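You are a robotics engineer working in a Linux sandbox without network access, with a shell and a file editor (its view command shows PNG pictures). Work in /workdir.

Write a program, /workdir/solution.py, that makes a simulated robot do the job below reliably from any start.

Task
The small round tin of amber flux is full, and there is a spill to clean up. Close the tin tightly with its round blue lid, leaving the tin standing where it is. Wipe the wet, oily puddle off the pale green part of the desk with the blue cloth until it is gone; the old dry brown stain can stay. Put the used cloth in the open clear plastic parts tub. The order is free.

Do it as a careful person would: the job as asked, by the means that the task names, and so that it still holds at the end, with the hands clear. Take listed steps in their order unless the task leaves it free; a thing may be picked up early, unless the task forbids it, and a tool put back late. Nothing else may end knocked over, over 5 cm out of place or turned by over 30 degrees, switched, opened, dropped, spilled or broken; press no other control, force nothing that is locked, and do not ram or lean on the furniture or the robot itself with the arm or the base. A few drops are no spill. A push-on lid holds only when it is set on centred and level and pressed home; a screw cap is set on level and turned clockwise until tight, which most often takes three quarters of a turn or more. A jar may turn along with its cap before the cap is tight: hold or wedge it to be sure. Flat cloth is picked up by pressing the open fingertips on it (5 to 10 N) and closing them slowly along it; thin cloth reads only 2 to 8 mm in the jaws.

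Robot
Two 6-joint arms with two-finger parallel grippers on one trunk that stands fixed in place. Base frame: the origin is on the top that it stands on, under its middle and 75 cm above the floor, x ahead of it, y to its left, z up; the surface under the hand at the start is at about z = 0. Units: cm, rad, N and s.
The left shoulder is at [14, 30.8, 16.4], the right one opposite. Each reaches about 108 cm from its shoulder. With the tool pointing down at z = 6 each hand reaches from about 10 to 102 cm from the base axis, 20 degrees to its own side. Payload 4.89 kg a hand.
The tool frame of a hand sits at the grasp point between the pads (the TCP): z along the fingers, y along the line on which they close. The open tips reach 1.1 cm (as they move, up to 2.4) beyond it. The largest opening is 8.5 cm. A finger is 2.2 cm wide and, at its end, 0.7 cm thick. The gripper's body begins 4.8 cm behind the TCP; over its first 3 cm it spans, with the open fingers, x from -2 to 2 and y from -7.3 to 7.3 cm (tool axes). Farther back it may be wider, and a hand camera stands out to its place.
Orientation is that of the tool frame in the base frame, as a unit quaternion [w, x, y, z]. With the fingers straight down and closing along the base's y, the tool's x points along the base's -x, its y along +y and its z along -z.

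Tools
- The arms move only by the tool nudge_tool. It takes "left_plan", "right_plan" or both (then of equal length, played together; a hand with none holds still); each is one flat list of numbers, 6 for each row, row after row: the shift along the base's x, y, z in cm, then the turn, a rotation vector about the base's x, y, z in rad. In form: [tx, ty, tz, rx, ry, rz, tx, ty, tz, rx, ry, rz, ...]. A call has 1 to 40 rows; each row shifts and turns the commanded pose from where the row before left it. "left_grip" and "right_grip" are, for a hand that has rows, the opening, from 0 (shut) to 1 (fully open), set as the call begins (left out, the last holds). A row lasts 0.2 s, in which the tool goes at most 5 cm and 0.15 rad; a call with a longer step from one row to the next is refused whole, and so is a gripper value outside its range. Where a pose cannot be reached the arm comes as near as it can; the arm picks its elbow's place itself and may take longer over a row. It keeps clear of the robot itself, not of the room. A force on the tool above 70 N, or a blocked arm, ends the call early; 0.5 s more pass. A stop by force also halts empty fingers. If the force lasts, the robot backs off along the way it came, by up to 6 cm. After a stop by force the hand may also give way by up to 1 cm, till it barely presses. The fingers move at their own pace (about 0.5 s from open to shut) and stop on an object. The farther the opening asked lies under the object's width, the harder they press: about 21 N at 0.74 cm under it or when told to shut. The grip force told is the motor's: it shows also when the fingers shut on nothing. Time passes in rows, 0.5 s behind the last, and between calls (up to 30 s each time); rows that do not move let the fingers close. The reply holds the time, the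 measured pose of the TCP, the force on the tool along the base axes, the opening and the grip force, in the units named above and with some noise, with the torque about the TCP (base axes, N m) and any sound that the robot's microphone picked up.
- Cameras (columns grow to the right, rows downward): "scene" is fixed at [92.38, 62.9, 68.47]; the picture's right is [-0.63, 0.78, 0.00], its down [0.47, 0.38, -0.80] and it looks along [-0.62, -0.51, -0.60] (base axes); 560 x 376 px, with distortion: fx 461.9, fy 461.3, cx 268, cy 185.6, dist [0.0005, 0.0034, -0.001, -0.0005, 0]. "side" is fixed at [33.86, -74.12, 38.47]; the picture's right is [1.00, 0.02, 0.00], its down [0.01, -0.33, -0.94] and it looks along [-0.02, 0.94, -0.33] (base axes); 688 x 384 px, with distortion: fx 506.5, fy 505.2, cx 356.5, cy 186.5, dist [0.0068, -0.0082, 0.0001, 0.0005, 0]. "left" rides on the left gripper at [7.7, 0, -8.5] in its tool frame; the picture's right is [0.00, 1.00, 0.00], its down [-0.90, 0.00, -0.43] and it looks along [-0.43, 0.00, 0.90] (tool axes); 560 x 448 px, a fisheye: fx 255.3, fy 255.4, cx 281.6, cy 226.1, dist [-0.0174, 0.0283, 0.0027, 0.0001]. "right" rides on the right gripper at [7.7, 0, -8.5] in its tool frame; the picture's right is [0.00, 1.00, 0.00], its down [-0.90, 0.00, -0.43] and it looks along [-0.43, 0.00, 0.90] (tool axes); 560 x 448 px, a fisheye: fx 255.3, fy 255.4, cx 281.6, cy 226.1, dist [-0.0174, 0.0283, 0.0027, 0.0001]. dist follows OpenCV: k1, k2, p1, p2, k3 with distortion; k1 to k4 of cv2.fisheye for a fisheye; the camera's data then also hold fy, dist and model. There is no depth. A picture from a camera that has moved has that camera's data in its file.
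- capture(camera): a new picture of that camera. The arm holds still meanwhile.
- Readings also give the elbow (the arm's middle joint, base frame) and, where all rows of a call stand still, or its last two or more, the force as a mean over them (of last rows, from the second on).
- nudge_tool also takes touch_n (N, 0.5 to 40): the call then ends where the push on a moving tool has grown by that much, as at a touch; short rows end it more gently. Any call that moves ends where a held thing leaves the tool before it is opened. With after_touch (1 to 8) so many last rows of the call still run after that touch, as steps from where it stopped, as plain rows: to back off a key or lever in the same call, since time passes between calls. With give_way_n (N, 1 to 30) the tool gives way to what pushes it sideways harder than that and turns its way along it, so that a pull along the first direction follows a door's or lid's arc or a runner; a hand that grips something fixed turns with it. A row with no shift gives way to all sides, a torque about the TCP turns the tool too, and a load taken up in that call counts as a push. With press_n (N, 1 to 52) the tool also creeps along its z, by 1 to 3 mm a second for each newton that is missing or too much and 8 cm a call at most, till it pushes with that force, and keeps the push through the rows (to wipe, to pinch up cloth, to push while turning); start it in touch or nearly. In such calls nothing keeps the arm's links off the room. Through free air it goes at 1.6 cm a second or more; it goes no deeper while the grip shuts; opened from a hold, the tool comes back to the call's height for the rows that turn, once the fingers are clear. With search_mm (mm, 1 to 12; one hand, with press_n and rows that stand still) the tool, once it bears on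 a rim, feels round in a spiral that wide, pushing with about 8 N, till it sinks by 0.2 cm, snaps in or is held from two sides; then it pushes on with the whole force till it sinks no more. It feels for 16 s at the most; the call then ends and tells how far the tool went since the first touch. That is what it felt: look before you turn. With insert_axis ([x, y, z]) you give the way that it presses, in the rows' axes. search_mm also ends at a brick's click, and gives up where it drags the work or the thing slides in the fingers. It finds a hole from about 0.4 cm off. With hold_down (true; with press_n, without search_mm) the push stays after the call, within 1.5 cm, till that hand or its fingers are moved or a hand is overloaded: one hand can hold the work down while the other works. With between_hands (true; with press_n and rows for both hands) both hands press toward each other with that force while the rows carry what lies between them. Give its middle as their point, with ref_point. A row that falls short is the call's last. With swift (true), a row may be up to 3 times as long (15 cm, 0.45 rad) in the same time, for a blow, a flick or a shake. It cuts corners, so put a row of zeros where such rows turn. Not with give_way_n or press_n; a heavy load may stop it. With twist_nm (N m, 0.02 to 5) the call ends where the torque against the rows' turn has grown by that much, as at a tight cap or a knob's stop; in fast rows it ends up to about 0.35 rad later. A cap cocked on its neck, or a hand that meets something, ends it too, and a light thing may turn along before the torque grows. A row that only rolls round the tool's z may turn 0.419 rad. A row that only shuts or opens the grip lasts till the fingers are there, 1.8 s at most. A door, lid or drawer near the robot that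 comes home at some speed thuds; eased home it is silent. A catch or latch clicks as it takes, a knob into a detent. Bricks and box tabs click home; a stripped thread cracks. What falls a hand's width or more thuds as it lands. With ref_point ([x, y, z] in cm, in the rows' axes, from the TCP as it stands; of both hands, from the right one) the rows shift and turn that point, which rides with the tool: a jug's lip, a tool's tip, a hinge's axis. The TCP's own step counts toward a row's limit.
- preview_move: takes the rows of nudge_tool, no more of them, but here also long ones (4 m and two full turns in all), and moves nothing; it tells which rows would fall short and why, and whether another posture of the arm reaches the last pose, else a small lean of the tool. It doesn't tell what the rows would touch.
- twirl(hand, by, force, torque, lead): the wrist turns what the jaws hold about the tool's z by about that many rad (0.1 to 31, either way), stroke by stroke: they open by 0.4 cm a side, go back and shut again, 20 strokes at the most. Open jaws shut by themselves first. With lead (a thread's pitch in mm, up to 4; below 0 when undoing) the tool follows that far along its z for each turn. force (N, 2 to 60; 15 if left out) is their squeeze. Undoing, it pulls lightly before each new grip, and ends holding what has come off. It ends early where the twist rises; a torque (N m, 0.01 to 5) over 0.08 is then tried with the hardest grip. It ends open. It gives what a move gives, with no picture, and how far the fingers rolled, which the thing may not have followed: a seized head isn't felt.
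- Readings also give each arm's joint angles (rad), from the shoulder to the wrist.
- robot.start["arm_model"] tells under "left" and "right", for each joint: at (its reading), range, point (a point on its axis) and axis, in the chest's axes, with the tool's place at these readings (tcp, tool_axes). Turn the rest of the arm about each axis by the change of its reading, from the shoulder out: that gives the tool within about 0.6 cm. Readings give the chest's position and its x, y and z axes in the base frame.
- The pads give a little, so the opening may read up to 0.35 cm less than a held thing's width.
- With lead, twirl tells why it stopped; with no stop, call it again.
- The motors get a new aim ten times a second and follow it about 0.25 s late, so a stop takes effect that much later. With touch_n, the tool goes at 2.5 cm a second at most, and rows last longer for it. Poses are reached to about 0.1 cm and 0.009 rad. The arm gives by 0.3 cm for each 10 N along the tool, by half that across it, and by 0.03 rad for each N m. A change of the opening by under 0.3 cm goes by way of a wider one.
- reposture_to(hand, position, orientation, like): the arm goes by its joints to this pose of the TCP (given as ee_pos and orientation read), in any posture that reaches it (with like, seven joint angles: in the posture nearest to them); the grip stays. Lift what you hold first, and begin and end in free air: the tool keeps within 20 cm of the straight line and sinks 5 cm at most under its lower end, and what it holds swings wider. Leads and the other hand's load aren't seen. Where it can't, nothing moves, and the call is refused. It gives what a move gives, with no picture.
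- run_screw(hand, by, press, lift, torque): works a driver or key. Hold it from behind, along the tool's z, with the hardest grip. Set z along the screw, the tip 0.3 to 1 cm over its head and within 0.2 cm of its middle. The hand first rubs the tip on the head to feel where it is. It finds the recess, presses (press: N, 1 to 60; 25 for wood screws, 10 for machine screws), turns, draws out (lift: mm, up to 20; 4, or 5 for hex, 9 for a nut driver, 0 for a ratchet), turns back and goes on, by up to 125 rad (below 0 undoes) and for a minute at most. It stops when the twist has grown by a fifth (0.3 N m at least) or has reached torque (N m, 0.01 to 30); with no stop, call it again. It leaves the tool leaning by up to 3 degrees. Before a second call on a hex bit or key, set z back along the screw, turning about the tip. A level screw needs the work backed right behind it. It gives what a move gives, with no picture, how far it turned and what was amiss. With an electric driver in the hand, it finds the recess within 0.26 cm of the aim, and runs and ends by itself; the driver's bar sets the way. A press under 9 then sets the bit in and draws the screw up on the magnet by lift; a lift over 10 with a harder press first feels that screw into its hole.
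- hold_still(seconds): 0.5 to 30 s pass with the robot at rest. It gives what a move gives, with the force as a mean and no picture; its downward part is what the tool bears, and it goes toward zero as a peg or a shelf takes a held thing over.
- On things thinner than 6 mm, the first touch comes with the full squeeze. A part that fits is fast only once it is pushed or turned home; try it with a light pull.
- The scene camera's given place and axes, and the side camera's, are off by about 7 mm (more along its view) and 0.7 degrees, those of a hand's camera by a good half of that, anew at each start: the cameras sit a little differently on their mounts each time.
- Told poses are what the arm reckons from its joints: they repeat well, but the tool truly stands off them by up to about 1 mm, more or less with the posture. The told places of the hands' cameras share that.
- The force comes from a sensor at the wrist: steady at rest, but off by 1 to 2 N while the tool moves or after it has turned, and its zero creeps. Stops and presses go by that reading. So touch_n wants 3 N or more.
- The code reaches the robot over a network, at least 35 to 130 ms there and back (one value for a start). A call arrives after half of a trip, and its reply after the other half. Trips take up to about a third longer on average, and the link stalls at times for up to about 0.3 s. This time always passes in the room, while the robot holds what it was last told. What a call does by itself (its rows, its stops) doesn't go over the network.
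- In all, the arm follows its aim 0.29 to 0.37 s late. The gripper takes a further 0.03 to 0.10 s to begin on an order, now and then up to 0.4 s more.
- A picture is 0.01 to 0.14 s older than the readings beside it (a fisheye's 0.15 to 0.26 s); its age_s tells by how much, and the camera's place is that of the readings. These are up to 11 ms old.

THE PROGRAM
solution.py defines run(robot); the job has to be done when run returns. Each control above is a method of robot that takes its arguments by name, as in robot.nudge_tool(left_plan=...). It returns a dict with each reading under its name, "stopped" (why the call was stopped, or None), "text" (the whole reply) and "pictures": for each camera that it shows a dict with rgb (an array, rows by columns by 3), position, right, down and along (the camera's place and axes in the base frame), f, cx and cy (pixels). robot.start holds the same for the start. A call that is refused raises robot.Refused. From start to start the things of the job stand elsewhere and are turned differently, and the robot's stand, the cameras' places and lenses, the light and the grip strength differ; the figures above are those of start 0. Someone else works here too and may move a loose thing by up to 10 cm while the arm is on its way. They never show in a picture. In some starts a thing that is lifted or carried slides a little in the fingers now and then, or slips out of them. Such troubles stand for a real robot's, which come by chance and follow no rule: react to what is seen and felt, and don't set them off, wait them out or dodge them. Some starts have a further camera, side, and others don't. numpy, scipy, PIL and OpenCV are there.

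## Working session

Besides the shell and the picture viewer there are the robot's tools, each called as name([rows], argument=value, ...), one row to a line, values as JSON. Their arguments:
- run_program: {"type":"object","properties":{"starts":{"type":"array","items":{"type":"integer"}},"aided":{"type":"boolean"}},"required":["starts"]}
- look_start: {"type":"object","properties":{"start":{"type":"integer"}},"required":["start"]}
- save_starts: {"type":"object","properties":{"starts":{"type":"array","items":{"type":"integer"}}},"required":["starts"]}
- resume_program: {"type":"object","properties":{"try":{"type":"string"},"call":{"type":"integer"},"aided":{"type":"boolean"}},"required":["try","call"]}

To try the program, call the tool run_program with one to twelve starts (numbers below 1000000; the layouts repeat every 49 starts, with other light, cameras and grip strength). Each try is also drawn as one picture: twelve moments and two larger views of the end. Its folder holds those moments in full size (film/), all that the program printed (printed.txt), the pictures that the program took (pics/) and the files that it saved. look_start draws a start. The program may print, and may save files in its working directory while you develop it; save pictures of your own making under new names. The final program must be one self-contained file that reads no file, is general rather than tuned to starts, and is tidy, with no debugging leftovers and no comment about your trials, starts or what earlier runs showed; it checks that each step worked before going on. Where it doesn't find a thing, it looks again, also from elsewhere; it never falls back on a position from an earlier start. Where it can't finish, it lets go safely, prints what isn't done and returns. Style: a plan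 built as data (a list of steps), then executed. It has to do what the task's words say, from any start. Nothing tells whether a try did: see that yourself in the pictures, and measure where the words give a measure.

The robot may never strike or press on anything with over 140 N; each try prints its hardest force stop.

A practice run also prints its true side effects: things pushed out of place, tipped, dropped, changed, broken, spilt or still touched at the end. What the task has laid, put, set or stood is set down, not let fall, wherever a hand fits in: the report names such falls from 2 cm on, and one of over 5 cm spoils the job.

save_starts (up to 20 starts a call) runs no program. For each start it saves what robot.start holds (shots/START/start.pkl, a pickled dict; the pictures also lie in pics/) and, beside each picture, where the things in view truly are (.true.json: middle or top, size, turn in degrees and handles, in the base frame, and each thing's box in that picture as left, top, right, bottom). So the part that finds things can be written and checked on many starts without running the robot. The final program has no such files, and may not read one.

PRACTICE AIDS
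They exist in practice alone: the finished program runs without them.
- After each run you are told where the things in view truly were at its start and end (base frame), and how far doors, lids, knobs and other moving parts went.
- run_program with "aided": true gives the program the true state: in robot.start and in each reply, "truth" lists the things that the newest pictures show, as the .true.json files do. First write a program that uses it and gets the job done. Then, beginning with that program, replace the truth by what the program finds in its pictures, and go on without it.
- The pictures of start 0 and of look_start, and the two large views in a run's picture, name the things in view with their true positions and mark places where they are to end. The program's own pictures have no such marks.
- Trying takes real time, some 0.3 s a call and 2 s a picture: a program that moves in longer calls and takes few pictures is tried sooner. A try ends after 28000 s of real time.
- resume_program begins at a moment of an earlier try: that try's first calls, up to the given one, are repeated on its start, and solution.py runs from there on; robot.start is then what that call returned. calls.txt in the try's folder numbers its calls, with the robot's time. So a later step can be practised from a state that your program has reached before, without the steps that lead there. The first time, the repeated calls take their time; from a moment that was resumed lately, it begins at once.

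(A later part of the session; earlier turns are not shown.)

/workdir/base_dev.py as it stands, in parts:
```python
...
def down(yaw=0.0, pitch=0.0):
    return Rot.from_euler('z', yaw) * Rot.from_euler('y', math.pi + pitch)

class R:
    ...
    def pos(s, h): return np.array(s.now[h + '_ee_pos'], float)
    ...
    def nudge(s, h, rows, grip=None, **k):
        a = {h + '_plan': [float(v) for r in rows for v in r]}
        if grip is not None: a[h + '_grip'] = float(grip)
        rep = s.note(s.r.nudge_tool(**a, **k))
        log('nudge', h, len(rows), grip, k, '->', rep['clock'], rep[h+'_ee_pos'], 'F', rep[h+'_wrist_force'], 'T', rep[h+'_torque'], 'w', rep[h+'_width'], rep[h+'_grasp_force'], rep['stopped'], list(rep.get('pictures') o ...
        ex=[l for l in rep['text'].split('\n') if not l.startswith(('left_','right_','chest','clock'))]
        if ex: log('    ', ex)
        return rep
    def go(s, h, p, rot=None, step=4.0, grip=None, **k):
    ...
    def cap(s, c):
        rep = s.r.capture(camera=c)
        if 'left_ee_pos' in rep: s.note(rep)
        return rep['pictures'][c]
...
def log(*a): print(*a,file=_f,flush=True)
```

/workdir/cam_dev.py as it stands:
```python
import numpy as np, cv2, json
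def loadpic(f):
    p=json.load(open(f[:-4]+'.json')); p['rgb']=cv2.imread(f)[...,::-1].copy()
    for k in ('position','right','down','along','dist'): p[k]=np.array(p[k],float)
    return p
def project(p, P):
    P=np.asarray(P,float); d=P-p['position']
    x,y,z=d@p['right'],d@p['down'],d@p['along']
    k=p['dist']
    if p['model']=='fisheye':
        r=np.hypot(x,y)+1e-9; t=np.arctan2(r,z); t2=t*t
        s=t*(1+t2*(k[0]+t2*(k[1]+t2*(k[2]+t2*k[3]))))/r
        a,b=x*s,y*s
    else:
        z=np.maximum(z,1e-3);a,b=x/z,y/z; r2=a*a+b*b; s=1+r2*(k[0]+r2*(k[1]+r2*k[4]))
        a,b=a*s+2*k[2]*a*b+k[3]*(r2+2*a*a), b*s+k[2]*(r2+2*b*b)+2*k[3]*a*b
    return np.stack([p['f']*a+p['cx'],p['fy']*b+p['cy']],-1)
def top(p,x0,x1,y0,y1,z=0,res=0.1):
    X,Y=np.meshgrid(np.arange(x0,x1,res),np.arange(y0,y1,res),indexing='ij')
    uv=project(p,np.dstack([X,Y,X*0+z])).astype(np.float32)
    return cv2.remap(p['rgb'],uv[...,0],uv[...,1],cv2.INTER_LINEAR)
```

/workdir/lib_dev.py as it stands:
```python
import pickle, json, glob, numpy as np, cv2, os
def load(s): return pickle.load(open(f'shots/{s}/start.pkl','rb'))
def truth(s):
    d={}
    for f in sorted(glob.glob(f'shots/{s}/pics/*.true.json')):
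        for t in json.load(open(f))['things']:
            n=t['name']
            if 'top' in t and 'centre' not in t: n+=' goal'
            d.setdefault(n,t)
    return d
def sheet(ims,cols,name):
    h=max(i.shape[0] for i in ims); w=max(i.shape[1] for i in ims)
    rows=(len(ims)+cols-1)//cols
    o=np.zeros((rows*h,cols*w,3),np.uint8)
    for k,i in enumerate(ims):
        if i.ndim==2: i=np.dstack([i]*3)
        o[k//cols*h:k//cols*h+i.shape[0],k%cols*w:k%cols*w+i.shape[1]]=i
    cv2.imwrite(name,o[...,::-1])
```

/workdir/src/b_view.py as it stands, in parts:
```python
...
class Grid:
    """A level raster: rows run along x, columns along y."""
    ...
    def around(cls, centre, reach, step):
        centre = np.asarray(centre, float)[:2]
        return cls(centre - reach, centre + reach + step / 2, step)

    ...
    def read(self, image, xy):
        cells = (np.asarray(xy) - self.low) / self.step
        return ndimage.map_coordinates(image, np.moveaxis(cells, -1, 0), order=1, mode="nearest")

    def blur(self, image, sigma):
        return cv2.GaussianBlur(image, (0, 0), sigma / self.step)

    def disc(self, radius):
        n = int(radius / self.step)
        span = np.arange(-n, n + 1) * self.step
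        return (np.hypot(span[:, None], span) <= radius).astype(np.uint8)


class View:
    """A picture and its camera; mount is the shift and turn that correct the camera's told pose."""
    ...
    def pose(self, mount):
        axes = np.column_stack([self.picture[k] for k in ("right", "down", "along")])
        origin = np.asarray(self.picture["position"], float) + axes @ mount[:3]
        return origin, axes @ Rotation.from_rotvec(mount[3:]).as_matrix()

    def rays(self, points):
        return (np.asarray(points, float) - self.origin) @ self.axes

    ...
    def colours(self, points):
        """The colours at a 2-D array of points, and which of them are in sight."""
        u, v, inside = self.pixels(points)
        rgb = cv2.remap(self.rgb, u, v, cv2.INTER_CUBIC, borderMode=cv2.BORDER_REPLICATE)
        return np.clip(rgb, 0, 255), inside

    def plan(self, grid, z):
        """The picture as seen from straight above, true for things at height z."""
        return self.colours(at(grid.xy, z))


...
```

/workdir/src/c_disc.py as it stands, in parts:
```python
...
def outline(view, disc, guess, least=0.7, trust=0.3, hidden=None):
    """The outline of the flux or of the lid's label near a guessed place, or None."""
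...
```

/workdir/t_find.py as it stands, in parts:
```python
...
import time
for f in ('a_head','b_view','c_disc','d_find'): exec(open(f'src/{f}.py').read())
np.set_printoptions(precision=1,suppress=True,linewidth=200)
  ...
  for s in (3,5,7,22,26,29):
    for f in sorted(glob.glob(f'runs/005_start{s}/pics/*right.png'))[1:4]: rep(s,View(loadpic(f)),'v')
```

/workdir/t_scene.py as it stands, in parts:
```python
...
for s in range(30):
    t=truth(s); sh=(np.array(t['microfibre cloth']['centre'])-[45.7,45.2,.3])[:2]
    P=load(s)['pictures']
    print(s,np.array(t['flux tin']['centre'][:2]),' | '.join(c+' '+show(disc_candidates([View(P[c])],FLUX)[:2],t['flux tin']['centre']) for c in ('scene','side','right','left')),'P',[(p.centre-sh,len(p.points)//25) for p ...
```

```bash
cd /workdir && cat > t_cal4.py <<'E'
from lib_dev import *
from cam_dev import loadpic
np.set_printoptions(precision=3,suppress=True,linewidth=200)
for f in ('a_head','b_view','c_disc'): exec(open(f'src/{f}.py').read())
def cal(O,hs=0.3,sr=0.05):
    names=['tin','lid']; H={'tin':1.7,'lid':.7}
    def each(q):
        out=[]
        for o in O:
            i=6+4*names.index(o.disc.name)
            origin,axes=o.view.pose(q[:6]); rays=o.rays@axes.T
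            p=(origin+rays*((q[i+2]-origin[2])/rays[:,2:]))[:,:2]-q[i:i+2]
            s=np.linalg.lstsq(np.c_[2*p,np.ones(len(p))],(p*p).sum(1),rcond=None)[0]
            out.append([s[0],s[1],np.sqrt(s[2]+s[0]**2+s[1]**2)-q[i+3]])
        return np.array(out)
    def cost(q): return np.r_[(each(q)/(.02,.02,sr)).ravel(),q[:3]/(.4,.4,.7),q[3:6]/.007,(q[8]-1.7)/hs,(q[12]-.7)/.01]
    f={o.disc.name:o for o in O}
    q=least_squares(cost,np.r_[np.zeros(6),f['tin'].centre,1.7,2.25,f['lid'].centre,.7,2.2],x_scale='jac').x
    return q,each(q)
for s in (3,5,7,22,26,29):
    t=truth(s); tin=np.array(t['flux tin']['centre'][:2]); lid=(np.array(t['microfibre cloth']['centre'])-[45.7,45.2,.3]+[45,15,0])[:2]
    fs=sorted(glob.glob(f'runs/005_start{s}/pics/*right.png'))
    P=[loadpic(f) for f in fs]
    O=[outline(View(P[i]),FLUX,tin) for i in (4,5,6)]+[outline(View(P[i]),LABEL,lid) for i in (7,8,9)]
    print(s,[round(o.share,2) if o else 0 for o in O])
    O=[o for o in O if o]
    for hs in (.01,1):
        q,e=cal(O,hs)
        print('  ',q[:6],'tin',q[6:8]-tin,q[8:10],'lid',q[10:12]-lid,q[13:],'res',np.abs(e[:,:2]).max().round(3), e[:,2])
E
python3 t_cal4.py
```

```text
3 [np.float64(1.0), np.float64(1.0), np.float64(1.0), np.float64(1.0), np.float64(1.0), np.float64(1.0)]
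   [ 0.128  0.401  0.641 -0.003  0.006  0.002] tin [-0.05  -0.067] [1.699 2.233] lid [-0.05  -0.081] [2.155] res 0.051 [-0.006  0.008 -0.002  0.012 -0.    -0.012]
   [ 0.128  0.389  0.641 -0.003  0.006  0.002] tin [-0.044 -0.067] [1.662 2.238] lid [-0.055 -0.081] [2.155] res 0.049 [-0.007  0.008 -0.001  0.012 -0.    -0.012]
5 [np.float64(1.0), np.float64(1.0), np.float64(1.0), np.float64(1.0), np.float64(1.0), np.float64(1.0)]
   [ 0.113 -0.054  0.193  0.003  0.003  0.001] tin [0.029 0.104] [1.698 2.279] lid [0.096 0.111] [2.222] res 0.037 [-0.01  -0.009  0.019  0.    -0.012  0.012]
   [ 0.114 -0.08   0.185  0.002  0.003  0.001] tin [0.039 0.103] [1.637 2.288] lid [0.086 0.112] [2.222] res 0.04 [-0.011 -0.01   0.021  0.    -0.012  0.012]
7 [np.float64(1.0), np.float64(1.0), np.float64(1.0), np.float64(1.0), np.float64(1.0), np.float64(1.0)]
   [-0.346  0.321 -0.642  0.003  0.002  0.002] tin [-0.052  0.041] [1.7   2.263] lid [-0.05   0.037] [2.195] res 0.017 [-0.02   0.004  0.016  0.004 -0.009  0.004]
   [-0.346  0.32  -0.642  0.003  0.002  0.002] tin [-0.052  0.041] [1.697 2.263] lid [-0.05   0.037] [2.195] res 0.017 [-0.02   0.004  0.016  0.004 -0.009  0.004]
22 [np.float64(1.0), np.float64(0.94), np.float64(0.97), np.float64(1.0), np.float64(1.0), np.float64(1.0)]
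   [ 0.21   0.132 -0.746  0.005  0.001  0.001] tin [-0.05   0.058] [1.702 2.196] lid [ 0.04  -0.005] [2.155] res 0.06 [ 0.006 -0.008  0.002  0.005 -0.    -0.005]
   [ 0.208  0.151 -0.751  0.006  0.001  0.001] tin [-0.06   0.058] [1.76  2.191] lid [ 0.049 -0.006] [2.155] res 0.057 [ 0.006 -0.007  0.001  0.005 -0.    -0.005]
26 [np.float64(1.0), np.float64(0.96), np.float64(0.99), np.float64(1.0), np.float64(1.0), np.float64(1.0)]
   [ 0.067  0.089 -0.723  0.006  0.002  0.001] tin [0.089 0.226] [1.695 2.237] lid [0.145 0.206] [2.208] res 0.035 [ 0.02  -0.017 -0.002  0.005 -0.012  0.007]
   [ 0.07   0.018 -0.75   0.004  0.002  0.001] tin [0.116 0.227] [1.53  2.258] lid [0.119 0.207] [2.211] res 0.017 [ 0.018 -0.02   0.002  0.005 -0.012  0.007]
29 [np.float64(1.0), np.float64(0.98), np.float64(0.94), np.float64(1.0), np.float64(1.0), np.float64(1.0)]
   [ 0.308 -0.135  0.679  0.     0.004  0.001] tin [-0.082  0.056] [1.698 2.275] lid [-0.043  0.037] [2.21] res 0.012 [-0.014 -0.007  0.021 -0.007 -0.006  0.013]
   [ 0.312 -0.159  0.685 -0.     0.003  0.001] tin [-0.07   0.056] [1.629 2.282] lid [-0.054  0.037] [2.209] res 0.005 [-0.015 -0.008  0.023 -0.007 -0.006  0.012]
```

```bash
cd /workdir && cat > t_glare.py <<'E'
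from lib_dev import *
from cam_dev import loadpic
for f in ('a_head','b_view'): exec(open(f'src/{f}.py').read())
rows=[]
def add(s,p,tin):
    V=View(p); P=at(tin+np.array([[[0,0],[.8,0],[0,.8],[-.8,0],[0,-.8]]]),1.65)
    c,ins=V.colours(P)
    if not ins.all(): return
    d=at(tin,1.65)-V.origin; d[2]*=-1
    c=np.median(c[0],0)
    rows.append((s,*(tin-sh),d[0]/d[2],d[1]/d[2],*c))
for s in range(30):
    t=truth(s); tin=np.array(t['flux tin']['centre'][:2]); sh=(np.array(t['microfibre cloth']['centre'])-[45.7,45.2,.3])[:2]
    for p in load(s)['pictures'].values(): add(s,p,tin)
    for f in sorted(glob.glob(f'runs/005_start{s}/pics/*right.png'))[1:10]: add(s,loadpic(f),tin)
R=np.array(rows)
im=np.full((800,1600,3),60,np.uint8)
for k,H in enumerate((60,1e4)):
  for r in R:
    x=(r[1]-40)/H+r[3]; y=(r[2]-10)/H+r[4]
    cv2.circle(im,(int(400+800*k+y*230),int(400+x*230)),7,tuple(int(v) for v in r[5:8][::-1]),-1)
  for a in (.4,.78): cv2.circle(im,(400+800*k,400),int(a*230),(0,255,0),1)
cv2.imwrite('v/glare.png',im)
E
python3 t_glare.py; python3 -c "
from lib_dev import *
ims=[]
for s in (3,26):
    fs=sorted(glob.glob(f'runs/005_start{s}/pics/*right.png'))
    for i in (2,7,9): ims.append(cv2.imread(fs[i])[...,::-1])
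fs=sorted(glob.glob('runs/004_start4/pics/*left.png'))
for i in (3,4,8): ims.append(cv2.imread(fs[i])[...,::-1])
sheet([cv2.resize(i,None,fx=.8,fy=.8,interpolation=cv2.INTER_AREA) for i in ims],3,'v/recall.png')
"
```

```text
(no output)
```

View /workdir/v/glare.png

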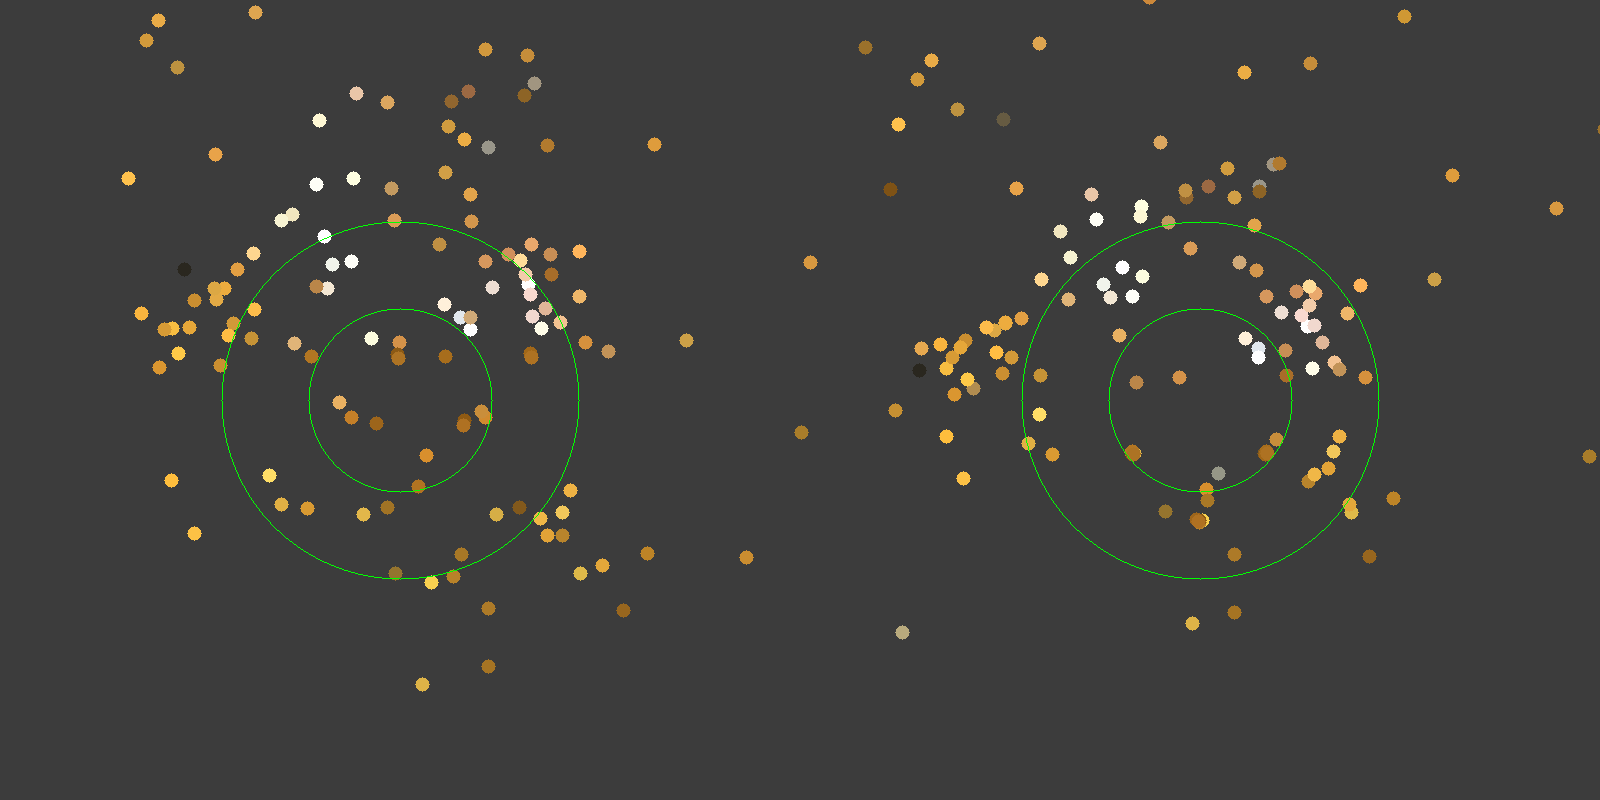

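View /workdir/v/recall.png

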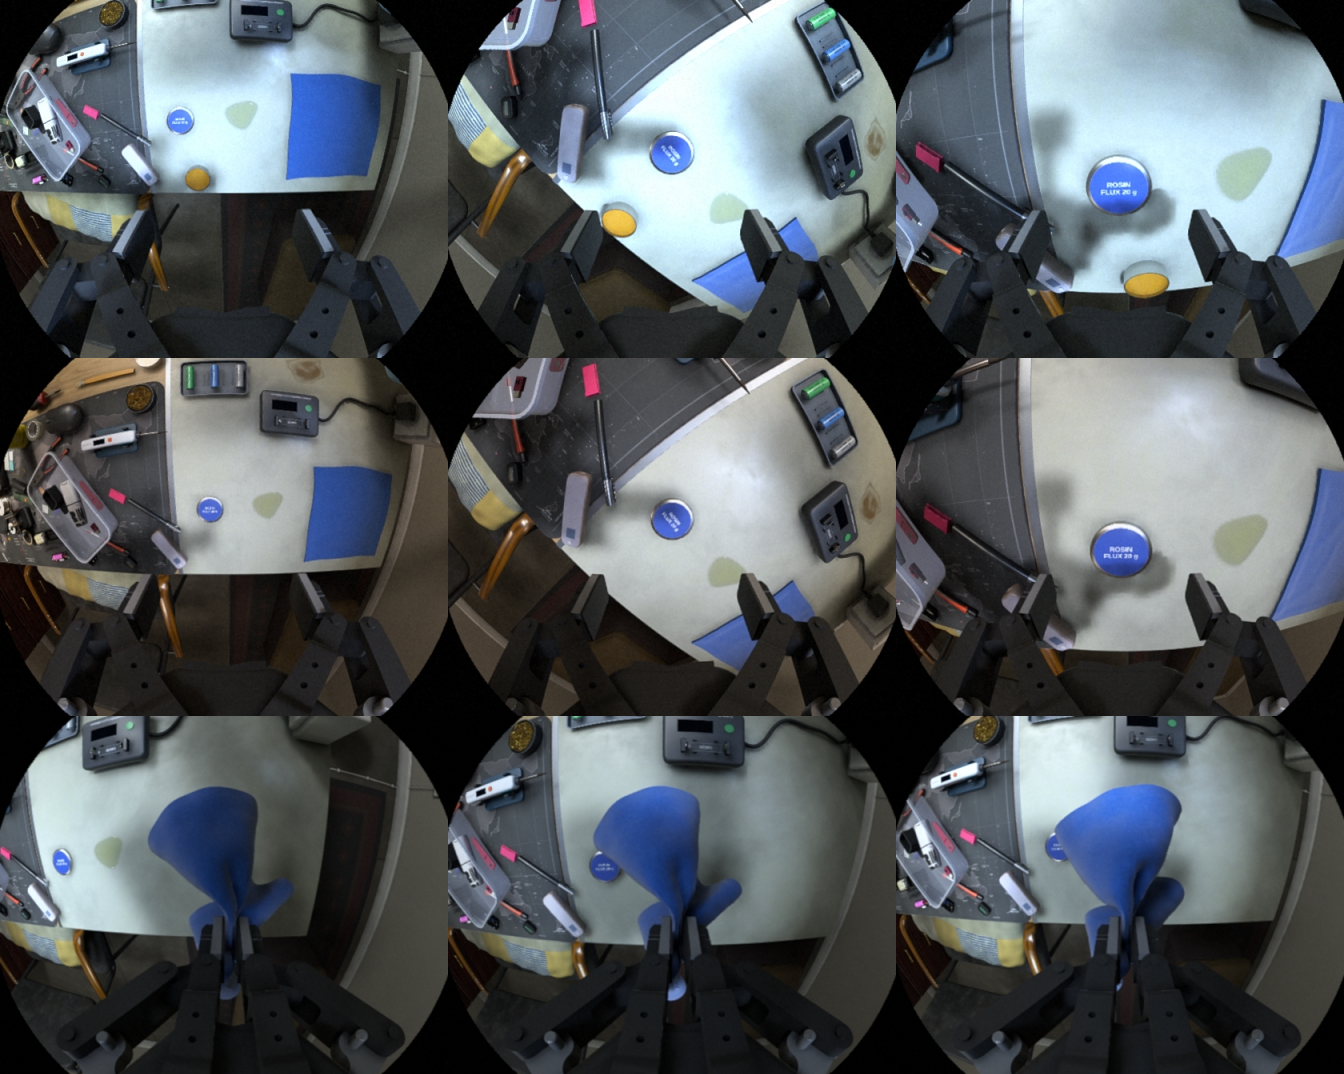

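```bash
cd /workdir && cat > t_pud.py <<'E'
from lib_dev import *
from cam_dev import loadpic
for f in ('a_head','b_view'): exec(open(f'src/{f}.py').read())
np.set_printoptions(precision=2,suppress=True,linewidth=200)
ims=[]
def one(tag,p,c):
    V=View(p); g=Grid.around(c,8,.1); rgb,seen=V.plan(g,0)
    if not seen[50:110,50:110].all(): return
    rgb=g.blur(rgb,.15); r=np.linalg.norm(g.xy-c,axis=-1)
    a=np.median(rgb[r<1.2],0); b=np.median(rgb[(r>4)&(r<5)],0)
    print(tag,a.round(),b.round(),np.log((a+12)/(b+12)))
    tint=np.log((rgb[...,1]+12)/(rgb[...,2]+12))
    ims.append(np.hstack([rgb,np.dstack([np.clip(128+500*(tint-np.median(tint)),0,255)]*3)]).astype(np.uint8))
for s in range(30):
    t=truth(s); sh=(np.array(t['microfibre cloth']['centre'])-[45.7,45.2,.3])[:2]; c=sh+[43.9,25.5]
    if s in (3,20,5,8,13,15,16,17,18,22,27):
      for k in ('left','right'): one((s,k),load(s)['pictures'][k],c)
    for f in sorted(glob.glob(f'runs/005_start{s}/pics/*right.png'))[2:3]: one((s,'v'),loadpic(f),c)
sheet(ims,4,'v/pud.png')
E
python3 t_pud.py
```

```text
(3, 'left') [244. 254. 221.] [255. 255. 255.] [-0.04 -0.   -0.13]
(3, 'right') [198. 236. 217.] [235. 254. 254.] [-0.16 -0.07 -0.15]
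(3, 'v') [184. 217. 200.] [212. 246. 254.] [-0.14 -0.12 -0.23]
(5, 'left') [189. 198. 161.] [217. 223. 215.] [-0.13 -0.11 -0.27]
(5, 'right') [202. 198. 158.] [234. 227. 216.] [-0.14 -0.13 -0.29]
(5, 'v') [200. 197. 157.] [234. 228. 217.] [-0.15 -0.14 -0.31]
(7, 'v') [136. 142. 115.] [158. 163. 157.] [-0.14 -0.13 -0.29]
(8, 'left') [186. 190. 155.] [218. 219. 210.] [-0.15 -0.13 -0.29]
(8, 'right') [191. 190. 155.] [223. 219. 214.] [-0.15 -0.14 -0.3 ]
(13, 'left') [197. 207. 168.] [241. 249. 242.] [-0.19 -0.18 -0.34]
(13, 'right') [201. 207. 171.] [245. 248. 245.] [-0.19 -0.17 -0.34]
(15, 'left') [152. 169. 145.] [195. 213. 214.] [-0.23 -0.22 -0.37]
(15, 'right') [193. 214. 187.] [241. 254. 254.] [-0.21 -0.17 -0.29]
(16, 'left') [201. 207. 162.] [236. 240. 225.] [-0.15 -0.14 -0.31]
(16, 'right') [185. 195. 154.] [219. 228. 217.] [-0.16 -0.15 -0.32]
(17, 'left') [149. 144. 112.] [179. 172. 156.] [-0.17 -0.16 -0.3 ]
(17, 'right') [119. 122.  97.] [145. 147. 137.] [-0.18 -0.17 -0.31]
(18, 'left') [181. 189. 155.] [215. 221. 217.] [-0.16 -0.15 -0.32]
(18, 'right') [180. 186. 157.] [213. 218. 221.] [-0.16 -0.15 -0.32]
(20, 'left') [108. 117.  96.] [128. 137. 131.] [-0.15 -0.14 -0.28]
(20, 'right') [108. 104.  81.] [130. 124. 114.] [-0.17 -0.16 -0.31]
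(22, 'right') [168. 177. 148.] [198. 206. 208.] [-0.16 -0.14 -0.32]
(22, 'v') [183. 191. 159.] [217. 224. 222.] [-0.16 -0.15 -0.31]
(26, 'v') [155. 162. 136.] [183. 189. 189.] [-0.16 -0.15 -0.31]
(27, 'left') [210. 200. 157.] [245. 231. 213.] [-0.15 -0.14 -0.28]
(27, 'right') [174. 192. 167.] [208. 225. 232.] [-0.17 -0.15 -0.31]
(29, 'v') [181. 190. 159.] [208. 216. 214.] [-0.13 -0.12 -0.28]
```

View /workdir/v/pud.png

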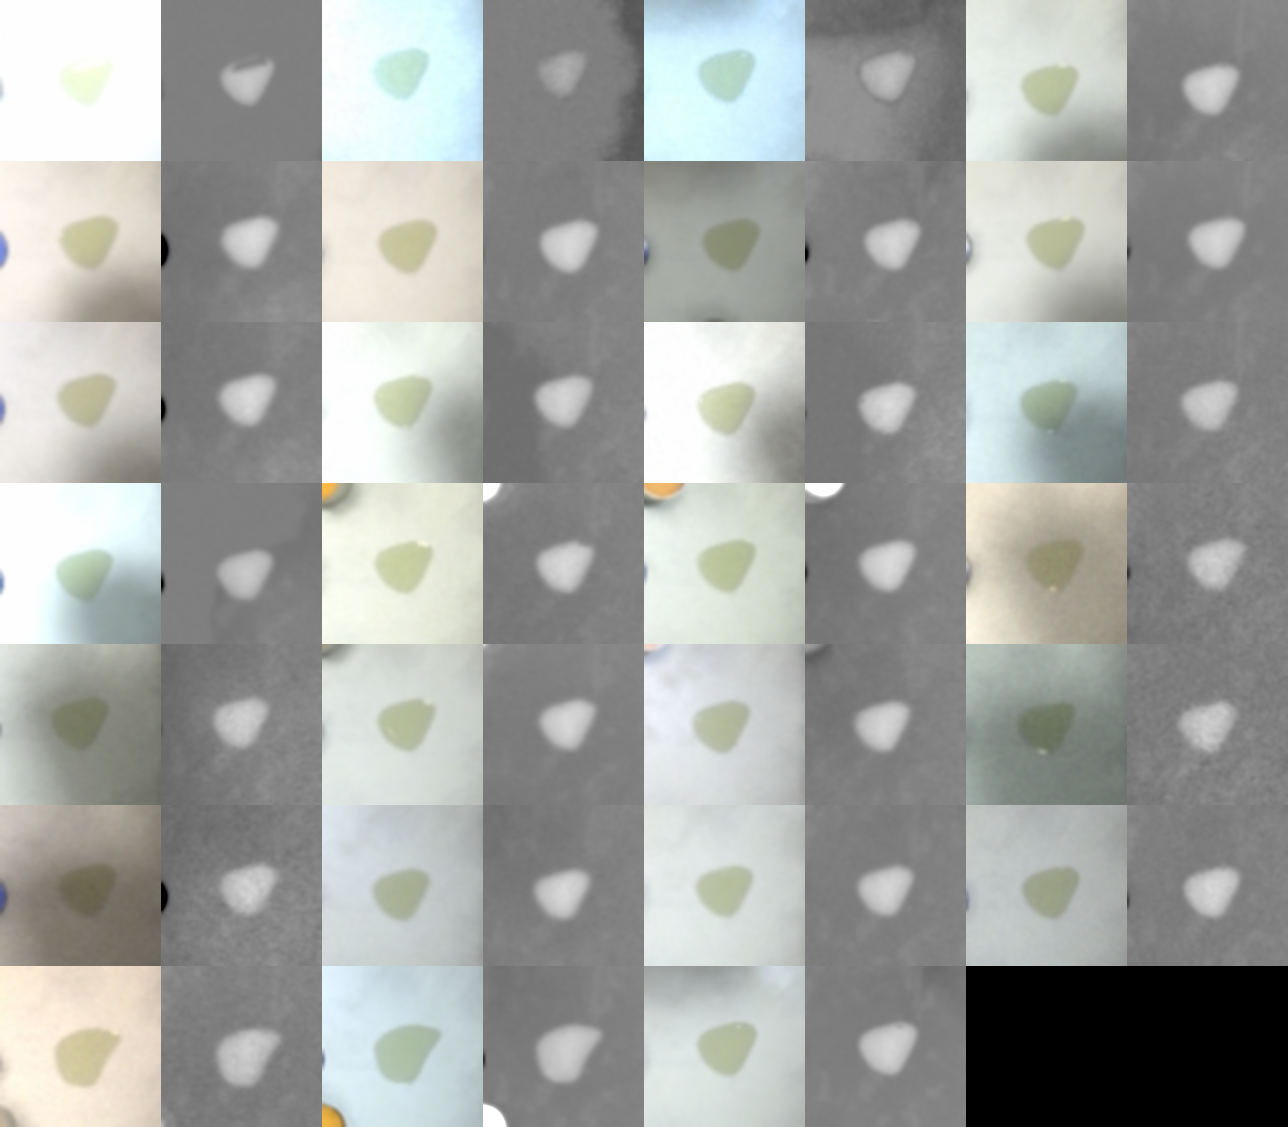

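```bash
cd /workdir && cat base_dev.py > solution.py && cat >> solution.py <<'E'

def run(robot):
    r = R(robot)
    h='left'
    def T(tag,rep=None):
        r.cap(h); t,l=np.array(r.truth['flux tin']['centre']), np.array(r.truth['flux tin lid']['centre'])
        print(tag, 'tin',t,r.truth['flux tin']['tilt'],'lid-tin',(l-t).round(2),'tilt',r.truth['flux tin lid']['tilt'],'tcp',r.pos(h), 'SNAP' if rep and 'snap' in rep['text'] else '')
        return l
    T('start')
    pv=robot.preview_move(left_plan=[0,0,10,0,0,0,-25,15,0,0,0,0,0,0,0,0,0,3]); print({k:v for k,v in pv.items() if k!='pictures'})
    pv=robot.preview_move(left_plan=[0,0,10,0,0,0,10,-40,15,0,0,0]); print(pv['text'])
    pv=robot.preview_move(left_plan=[0,0,10,0,0,0]); print(pv['text'])
    r.nudge(h, [[0]*6]*3, grip=0.75); T('open')
    r.nudge(h, [[0,0,1,0,0,0]]*2); l=T('up')
    r.go(h,[l[0],l[1],5.8],down(),grip=0.3)
    r.nudge(h, [[0,0,-.2,0,0,0]]*15, touch_n=3); T('touch')
    rep=r.nudge(h, [[0]*6]*10, press_n=15); T('15',rep)
    rep=r.nudge(h, [[0]*6]*10, press_n=35); T('35',rep)
    rep=r.nudge(h, [[0]*6]*10, press_n=50); T('50',rep)
    r.nudge(h, [[0,0,1,0,0,0]]*3); T('end')
E
```

```text
(no output)
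```

resume_program(try="006_start18", call=65, aided=true)

```text
start 18: the program ran to its end; ended at 88 s after 19 calls; force stops 0; side effects: none; picture: runs/009_start18/film.png
truly, at the start (base frame, cm): flux tin middle [34.7, 17.6, 0.9], turned 64.0 degrees; microfibre cloth middle [45.7, 45.2, 0.3], its own corners [[56.8, 35.2, 0.3], [56.0, 55.6, 0.3], [35.4, 54.8, 0.3], [36.2, 34.4, 0.4]], 100% lying open; clear parts tub top [41.8, -13.9, 1.6], turned 125.0 degrees; white power bank middle [52.9, 6.5, 1.3], turned 34.0 degrees; black plastic cap middle [56.7, -3.7, 0.9], turned 45.0 degrees; black pen middle [45.7, 4.0, 0.8], turned 55.0 degrees; precision screwdriver middle [50.8, -9.4, 0.9], turned 61.0 degrees; spare slide switch middle [47.8, -10.2, 2.0], turned 33.0 degrees; pink plastic hook middle [41.4, -3.8, 0.7], turned -120.0 degrees; clear parts tub middle [41.9, -13.8, 4.1], turned 125.0 degrees; pink pull tab middle [40.3, -9.8, 1.8], turned -144.0 degrees; flux tin lid middle [45.0, 15.0, 0.3], turned 90.0 degrees; patterned trimmer body middle [41.6, -14.1, 2.7], turned -169.0 degrees; trimmer cover middle [54.4, -17.6, 1.0], turned 57.0 degrees; trimmer power button middle [52.9, -20.1, 1.0], slid to -0.0 (shut 0.0, open 0.1); soldering iron button middle [30.4, -1.8, 4.4], slid to -0.0 (shut 0.0, open 0.1)
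truly, at the end (base frame, cm): flux tin middle [35.0, 17.2, 0.9], turned 63.0 degrees; microfibre cloth middle [45.7, 45.2, 0.3], its own corners [[56.8, 35.2, 0.3], [56.0, 55.6, 0.3], [35.4, 54.8, 0.3], [36.2, 34.4, 0.4]], 100% lying open; clear parts tub top [41.8, -13.9, 1.6], turned 125.0 degrees; flux tin lid middle [35.3, 17.3, 2.0], turned 90.0 degrees; cell charger middle [27.0, 29.0, 1.9], turned -90.0 degrees; battery cell middle [20.5, 16.2, 0.9], turned 180.0 degrees; cell charger spring contact middle [28.7, 31.2, 3.0], slid to -0.06 (shut -0.1, open 0.2); spare cell tray middle [20.5, 16.0, 0.5], turned 90.0 degrees; battery cell middle [20.5, 20.4, 0.9], turned 180.0 degrees; battery cell middle [20.5, 12.0, 0.9], turned 180.0 degrees; charger button middle [25.8, 32.0, 2.5], slid to -0.0 (shut 0.0, open 0.1); black pen middle [45.7, 4.0, 0.8], turned 55.0 degrees; brass wool pot middle [23.4, 3.2, 1.6], turned 90.0 degrees; soldering iron button middle [30.4, -1.8, 4.4], slid to -0.0 (shut 0.0, open 0.1); cordless soldering iron middle [30.4, 0.0, 3.4], turned 90.0 degrees; soldering iron stand middle [30.4, -2.8, 2.0], turned 90.0 degrees
truly, parts that move: trimmer power button slides from 0 (shut) to 1 (open) mm: -0 at the start, -0 to -0 on the way, -0 at the end; soldering iron button slides from 0 (shut) to 1 (open) mm: -0 at the start, -0 to -0 on the way, -0 at the end; cell charger spring contact slides from -1 (shut) to 2 (open) mm: -0.6 at the start, -0.6 to -0.6 on the way, -0.6 at the end; charger button slides from 0 (shut) to 1 (open) mm: -0 at the start, -0 to -0 on the way, -0 at the end
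entre': [27.0, 29.0, 1.9], 'size': [10.4, 7.6, 3.7], 'yaw': -90.0, 'tilt': 0, 'foot_top_z': [0.0, 3.7]}, {'name': 'battery cell', 'centre': [20.5, 16.2, 0.9], 'size': [4.4, 1.4, 1.4], 'yaw': 180.0, 'tilt': 15, 'foot_top_z': [0.0, 1.7]}, {'name': 'spare cell tray', 'centre': [20.5, 16.0, 0.5], 'size': [11.6, 6.8, 0.9], 'yaw': 90.0, 'tilt': 0, 'foot_top_z': [0.0, 0.9]}, {'name': 'battery cell', 'centre': [20.5, 20.4, 0.9], 'size': [4.4, 1.4, 1.4], 'yaw': 180.0, 'tilt': 15, 'foot_top_z': [0.0, 1.7]}, {'name': 'cell charger spring contact', 'centre': [28.7, 31.2, 3.0], 'moves': 'slides', 'axis': [0.0, 1.0, 0.0], 'now': -0.06, 'shut_open': [-0.1, 0.2]}, {'name': 'battery cell', 'centre': [20.5, 12.0, 0.9], 'size': [4.4, 1.4, 1.4], 'yaw': 180.0, 'tilt': 15, 'foot_top_z': [0.0, 1.7]}, {'name': 'black pen', 'centre': [45.7, 4.0, 0.8], 'size': [12.1, 1.2, 1.0], 'yaw': 55.0, 'tilt': 0, 'foot_top_z': [0.3, 1.3]}, {'name': 'charger button', 'centre': [25.8, 32.0, 2.5], 'handles': [[25.8, 32.0, 2.6]], 'moves': 'slides', 'axis': [0.0, 0.0, -1.0], 'now': -0.0, 'shut_open': [0.0, 0.1]}, {'name': 'brass wool pot', 'centre': [23.4, 3.2, 1.6], 'size': [5.4, 5.3, 2.6], 'yaw': 90.0, 'tilt': 0, 'foot_top_z': [0.3, 2.9]}, {'name': 'soldering iron button', 'centre': [30.4, -1.8, 4.4], 'handles': [[30.4, -1.8, 4.5]], 'moves': 'slides', 'axis': [0.0, 0.0, -1.0], 'now': -0.0, 'shut_open': [0.0, 0.1]}, {'name': 'cordless soldering iron', 'centre': [30.4, 0.0, 3.4], 'size': [17.2, 2.0, 1.8], 'yaw': 90.0, 'tilt': 0, 'foot_top_z': [2.5, 4.3]}, {'name': 'soldering iron stand', 'centre': [30.4, -2.8, 2.0], 'size': [9.6, 5.6, 3.4], 'yaw': 90.0, 'tilt': 0, 'foot_top_z': [0.3, 3.7]}]}
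left hand would fall short: row 2 (row 2: the arm would meet the other arm; short by 5.5 cm and 0.0 rad; no clear posture reaches the last pose from here; it does with the tool turned by [-0.192, -0.192, 0.0] rad about the base axes)
every row is in reach
open tin [35.  17.3  0.9] 0 lid-tin [0.2 0.  1. ] tilt 8 tcp [35.18 17.32  3.67] 
up tin [35.  17.3  0.9] 0 lid-tin [0.2 0.  1. ] tilt 8 tcp [35.04 17.28  5.12] 
touch tin [35.1 17.3  0.9] 0 lid-tin [0.2 0.  1.1] tilt 1 tcp [35.25 17.34  4.76] 
15 tin [35.1 17.3  0.8] 0 lid-tin [0.2 0.  1.2] tilt 2 tcp [35.35 17.31  4.69] 
35 tin [35.1 17.2  0.8] 0 lid-tin [0.3 0.1 1.1] tilt 2 tcp [35.42 17.26  4.61] 
50 tin [35.2 17.2  0.8] 0 lid-tin [0.3 0.1 1.1] tilt 2 tcp [35.54 17.21  4.57] 
end tin [35.  17.2  0.9] 0 lid-tin [0.3 0.1 1.1] tilt 5 tcp [35.19 17.42  5.25]
```

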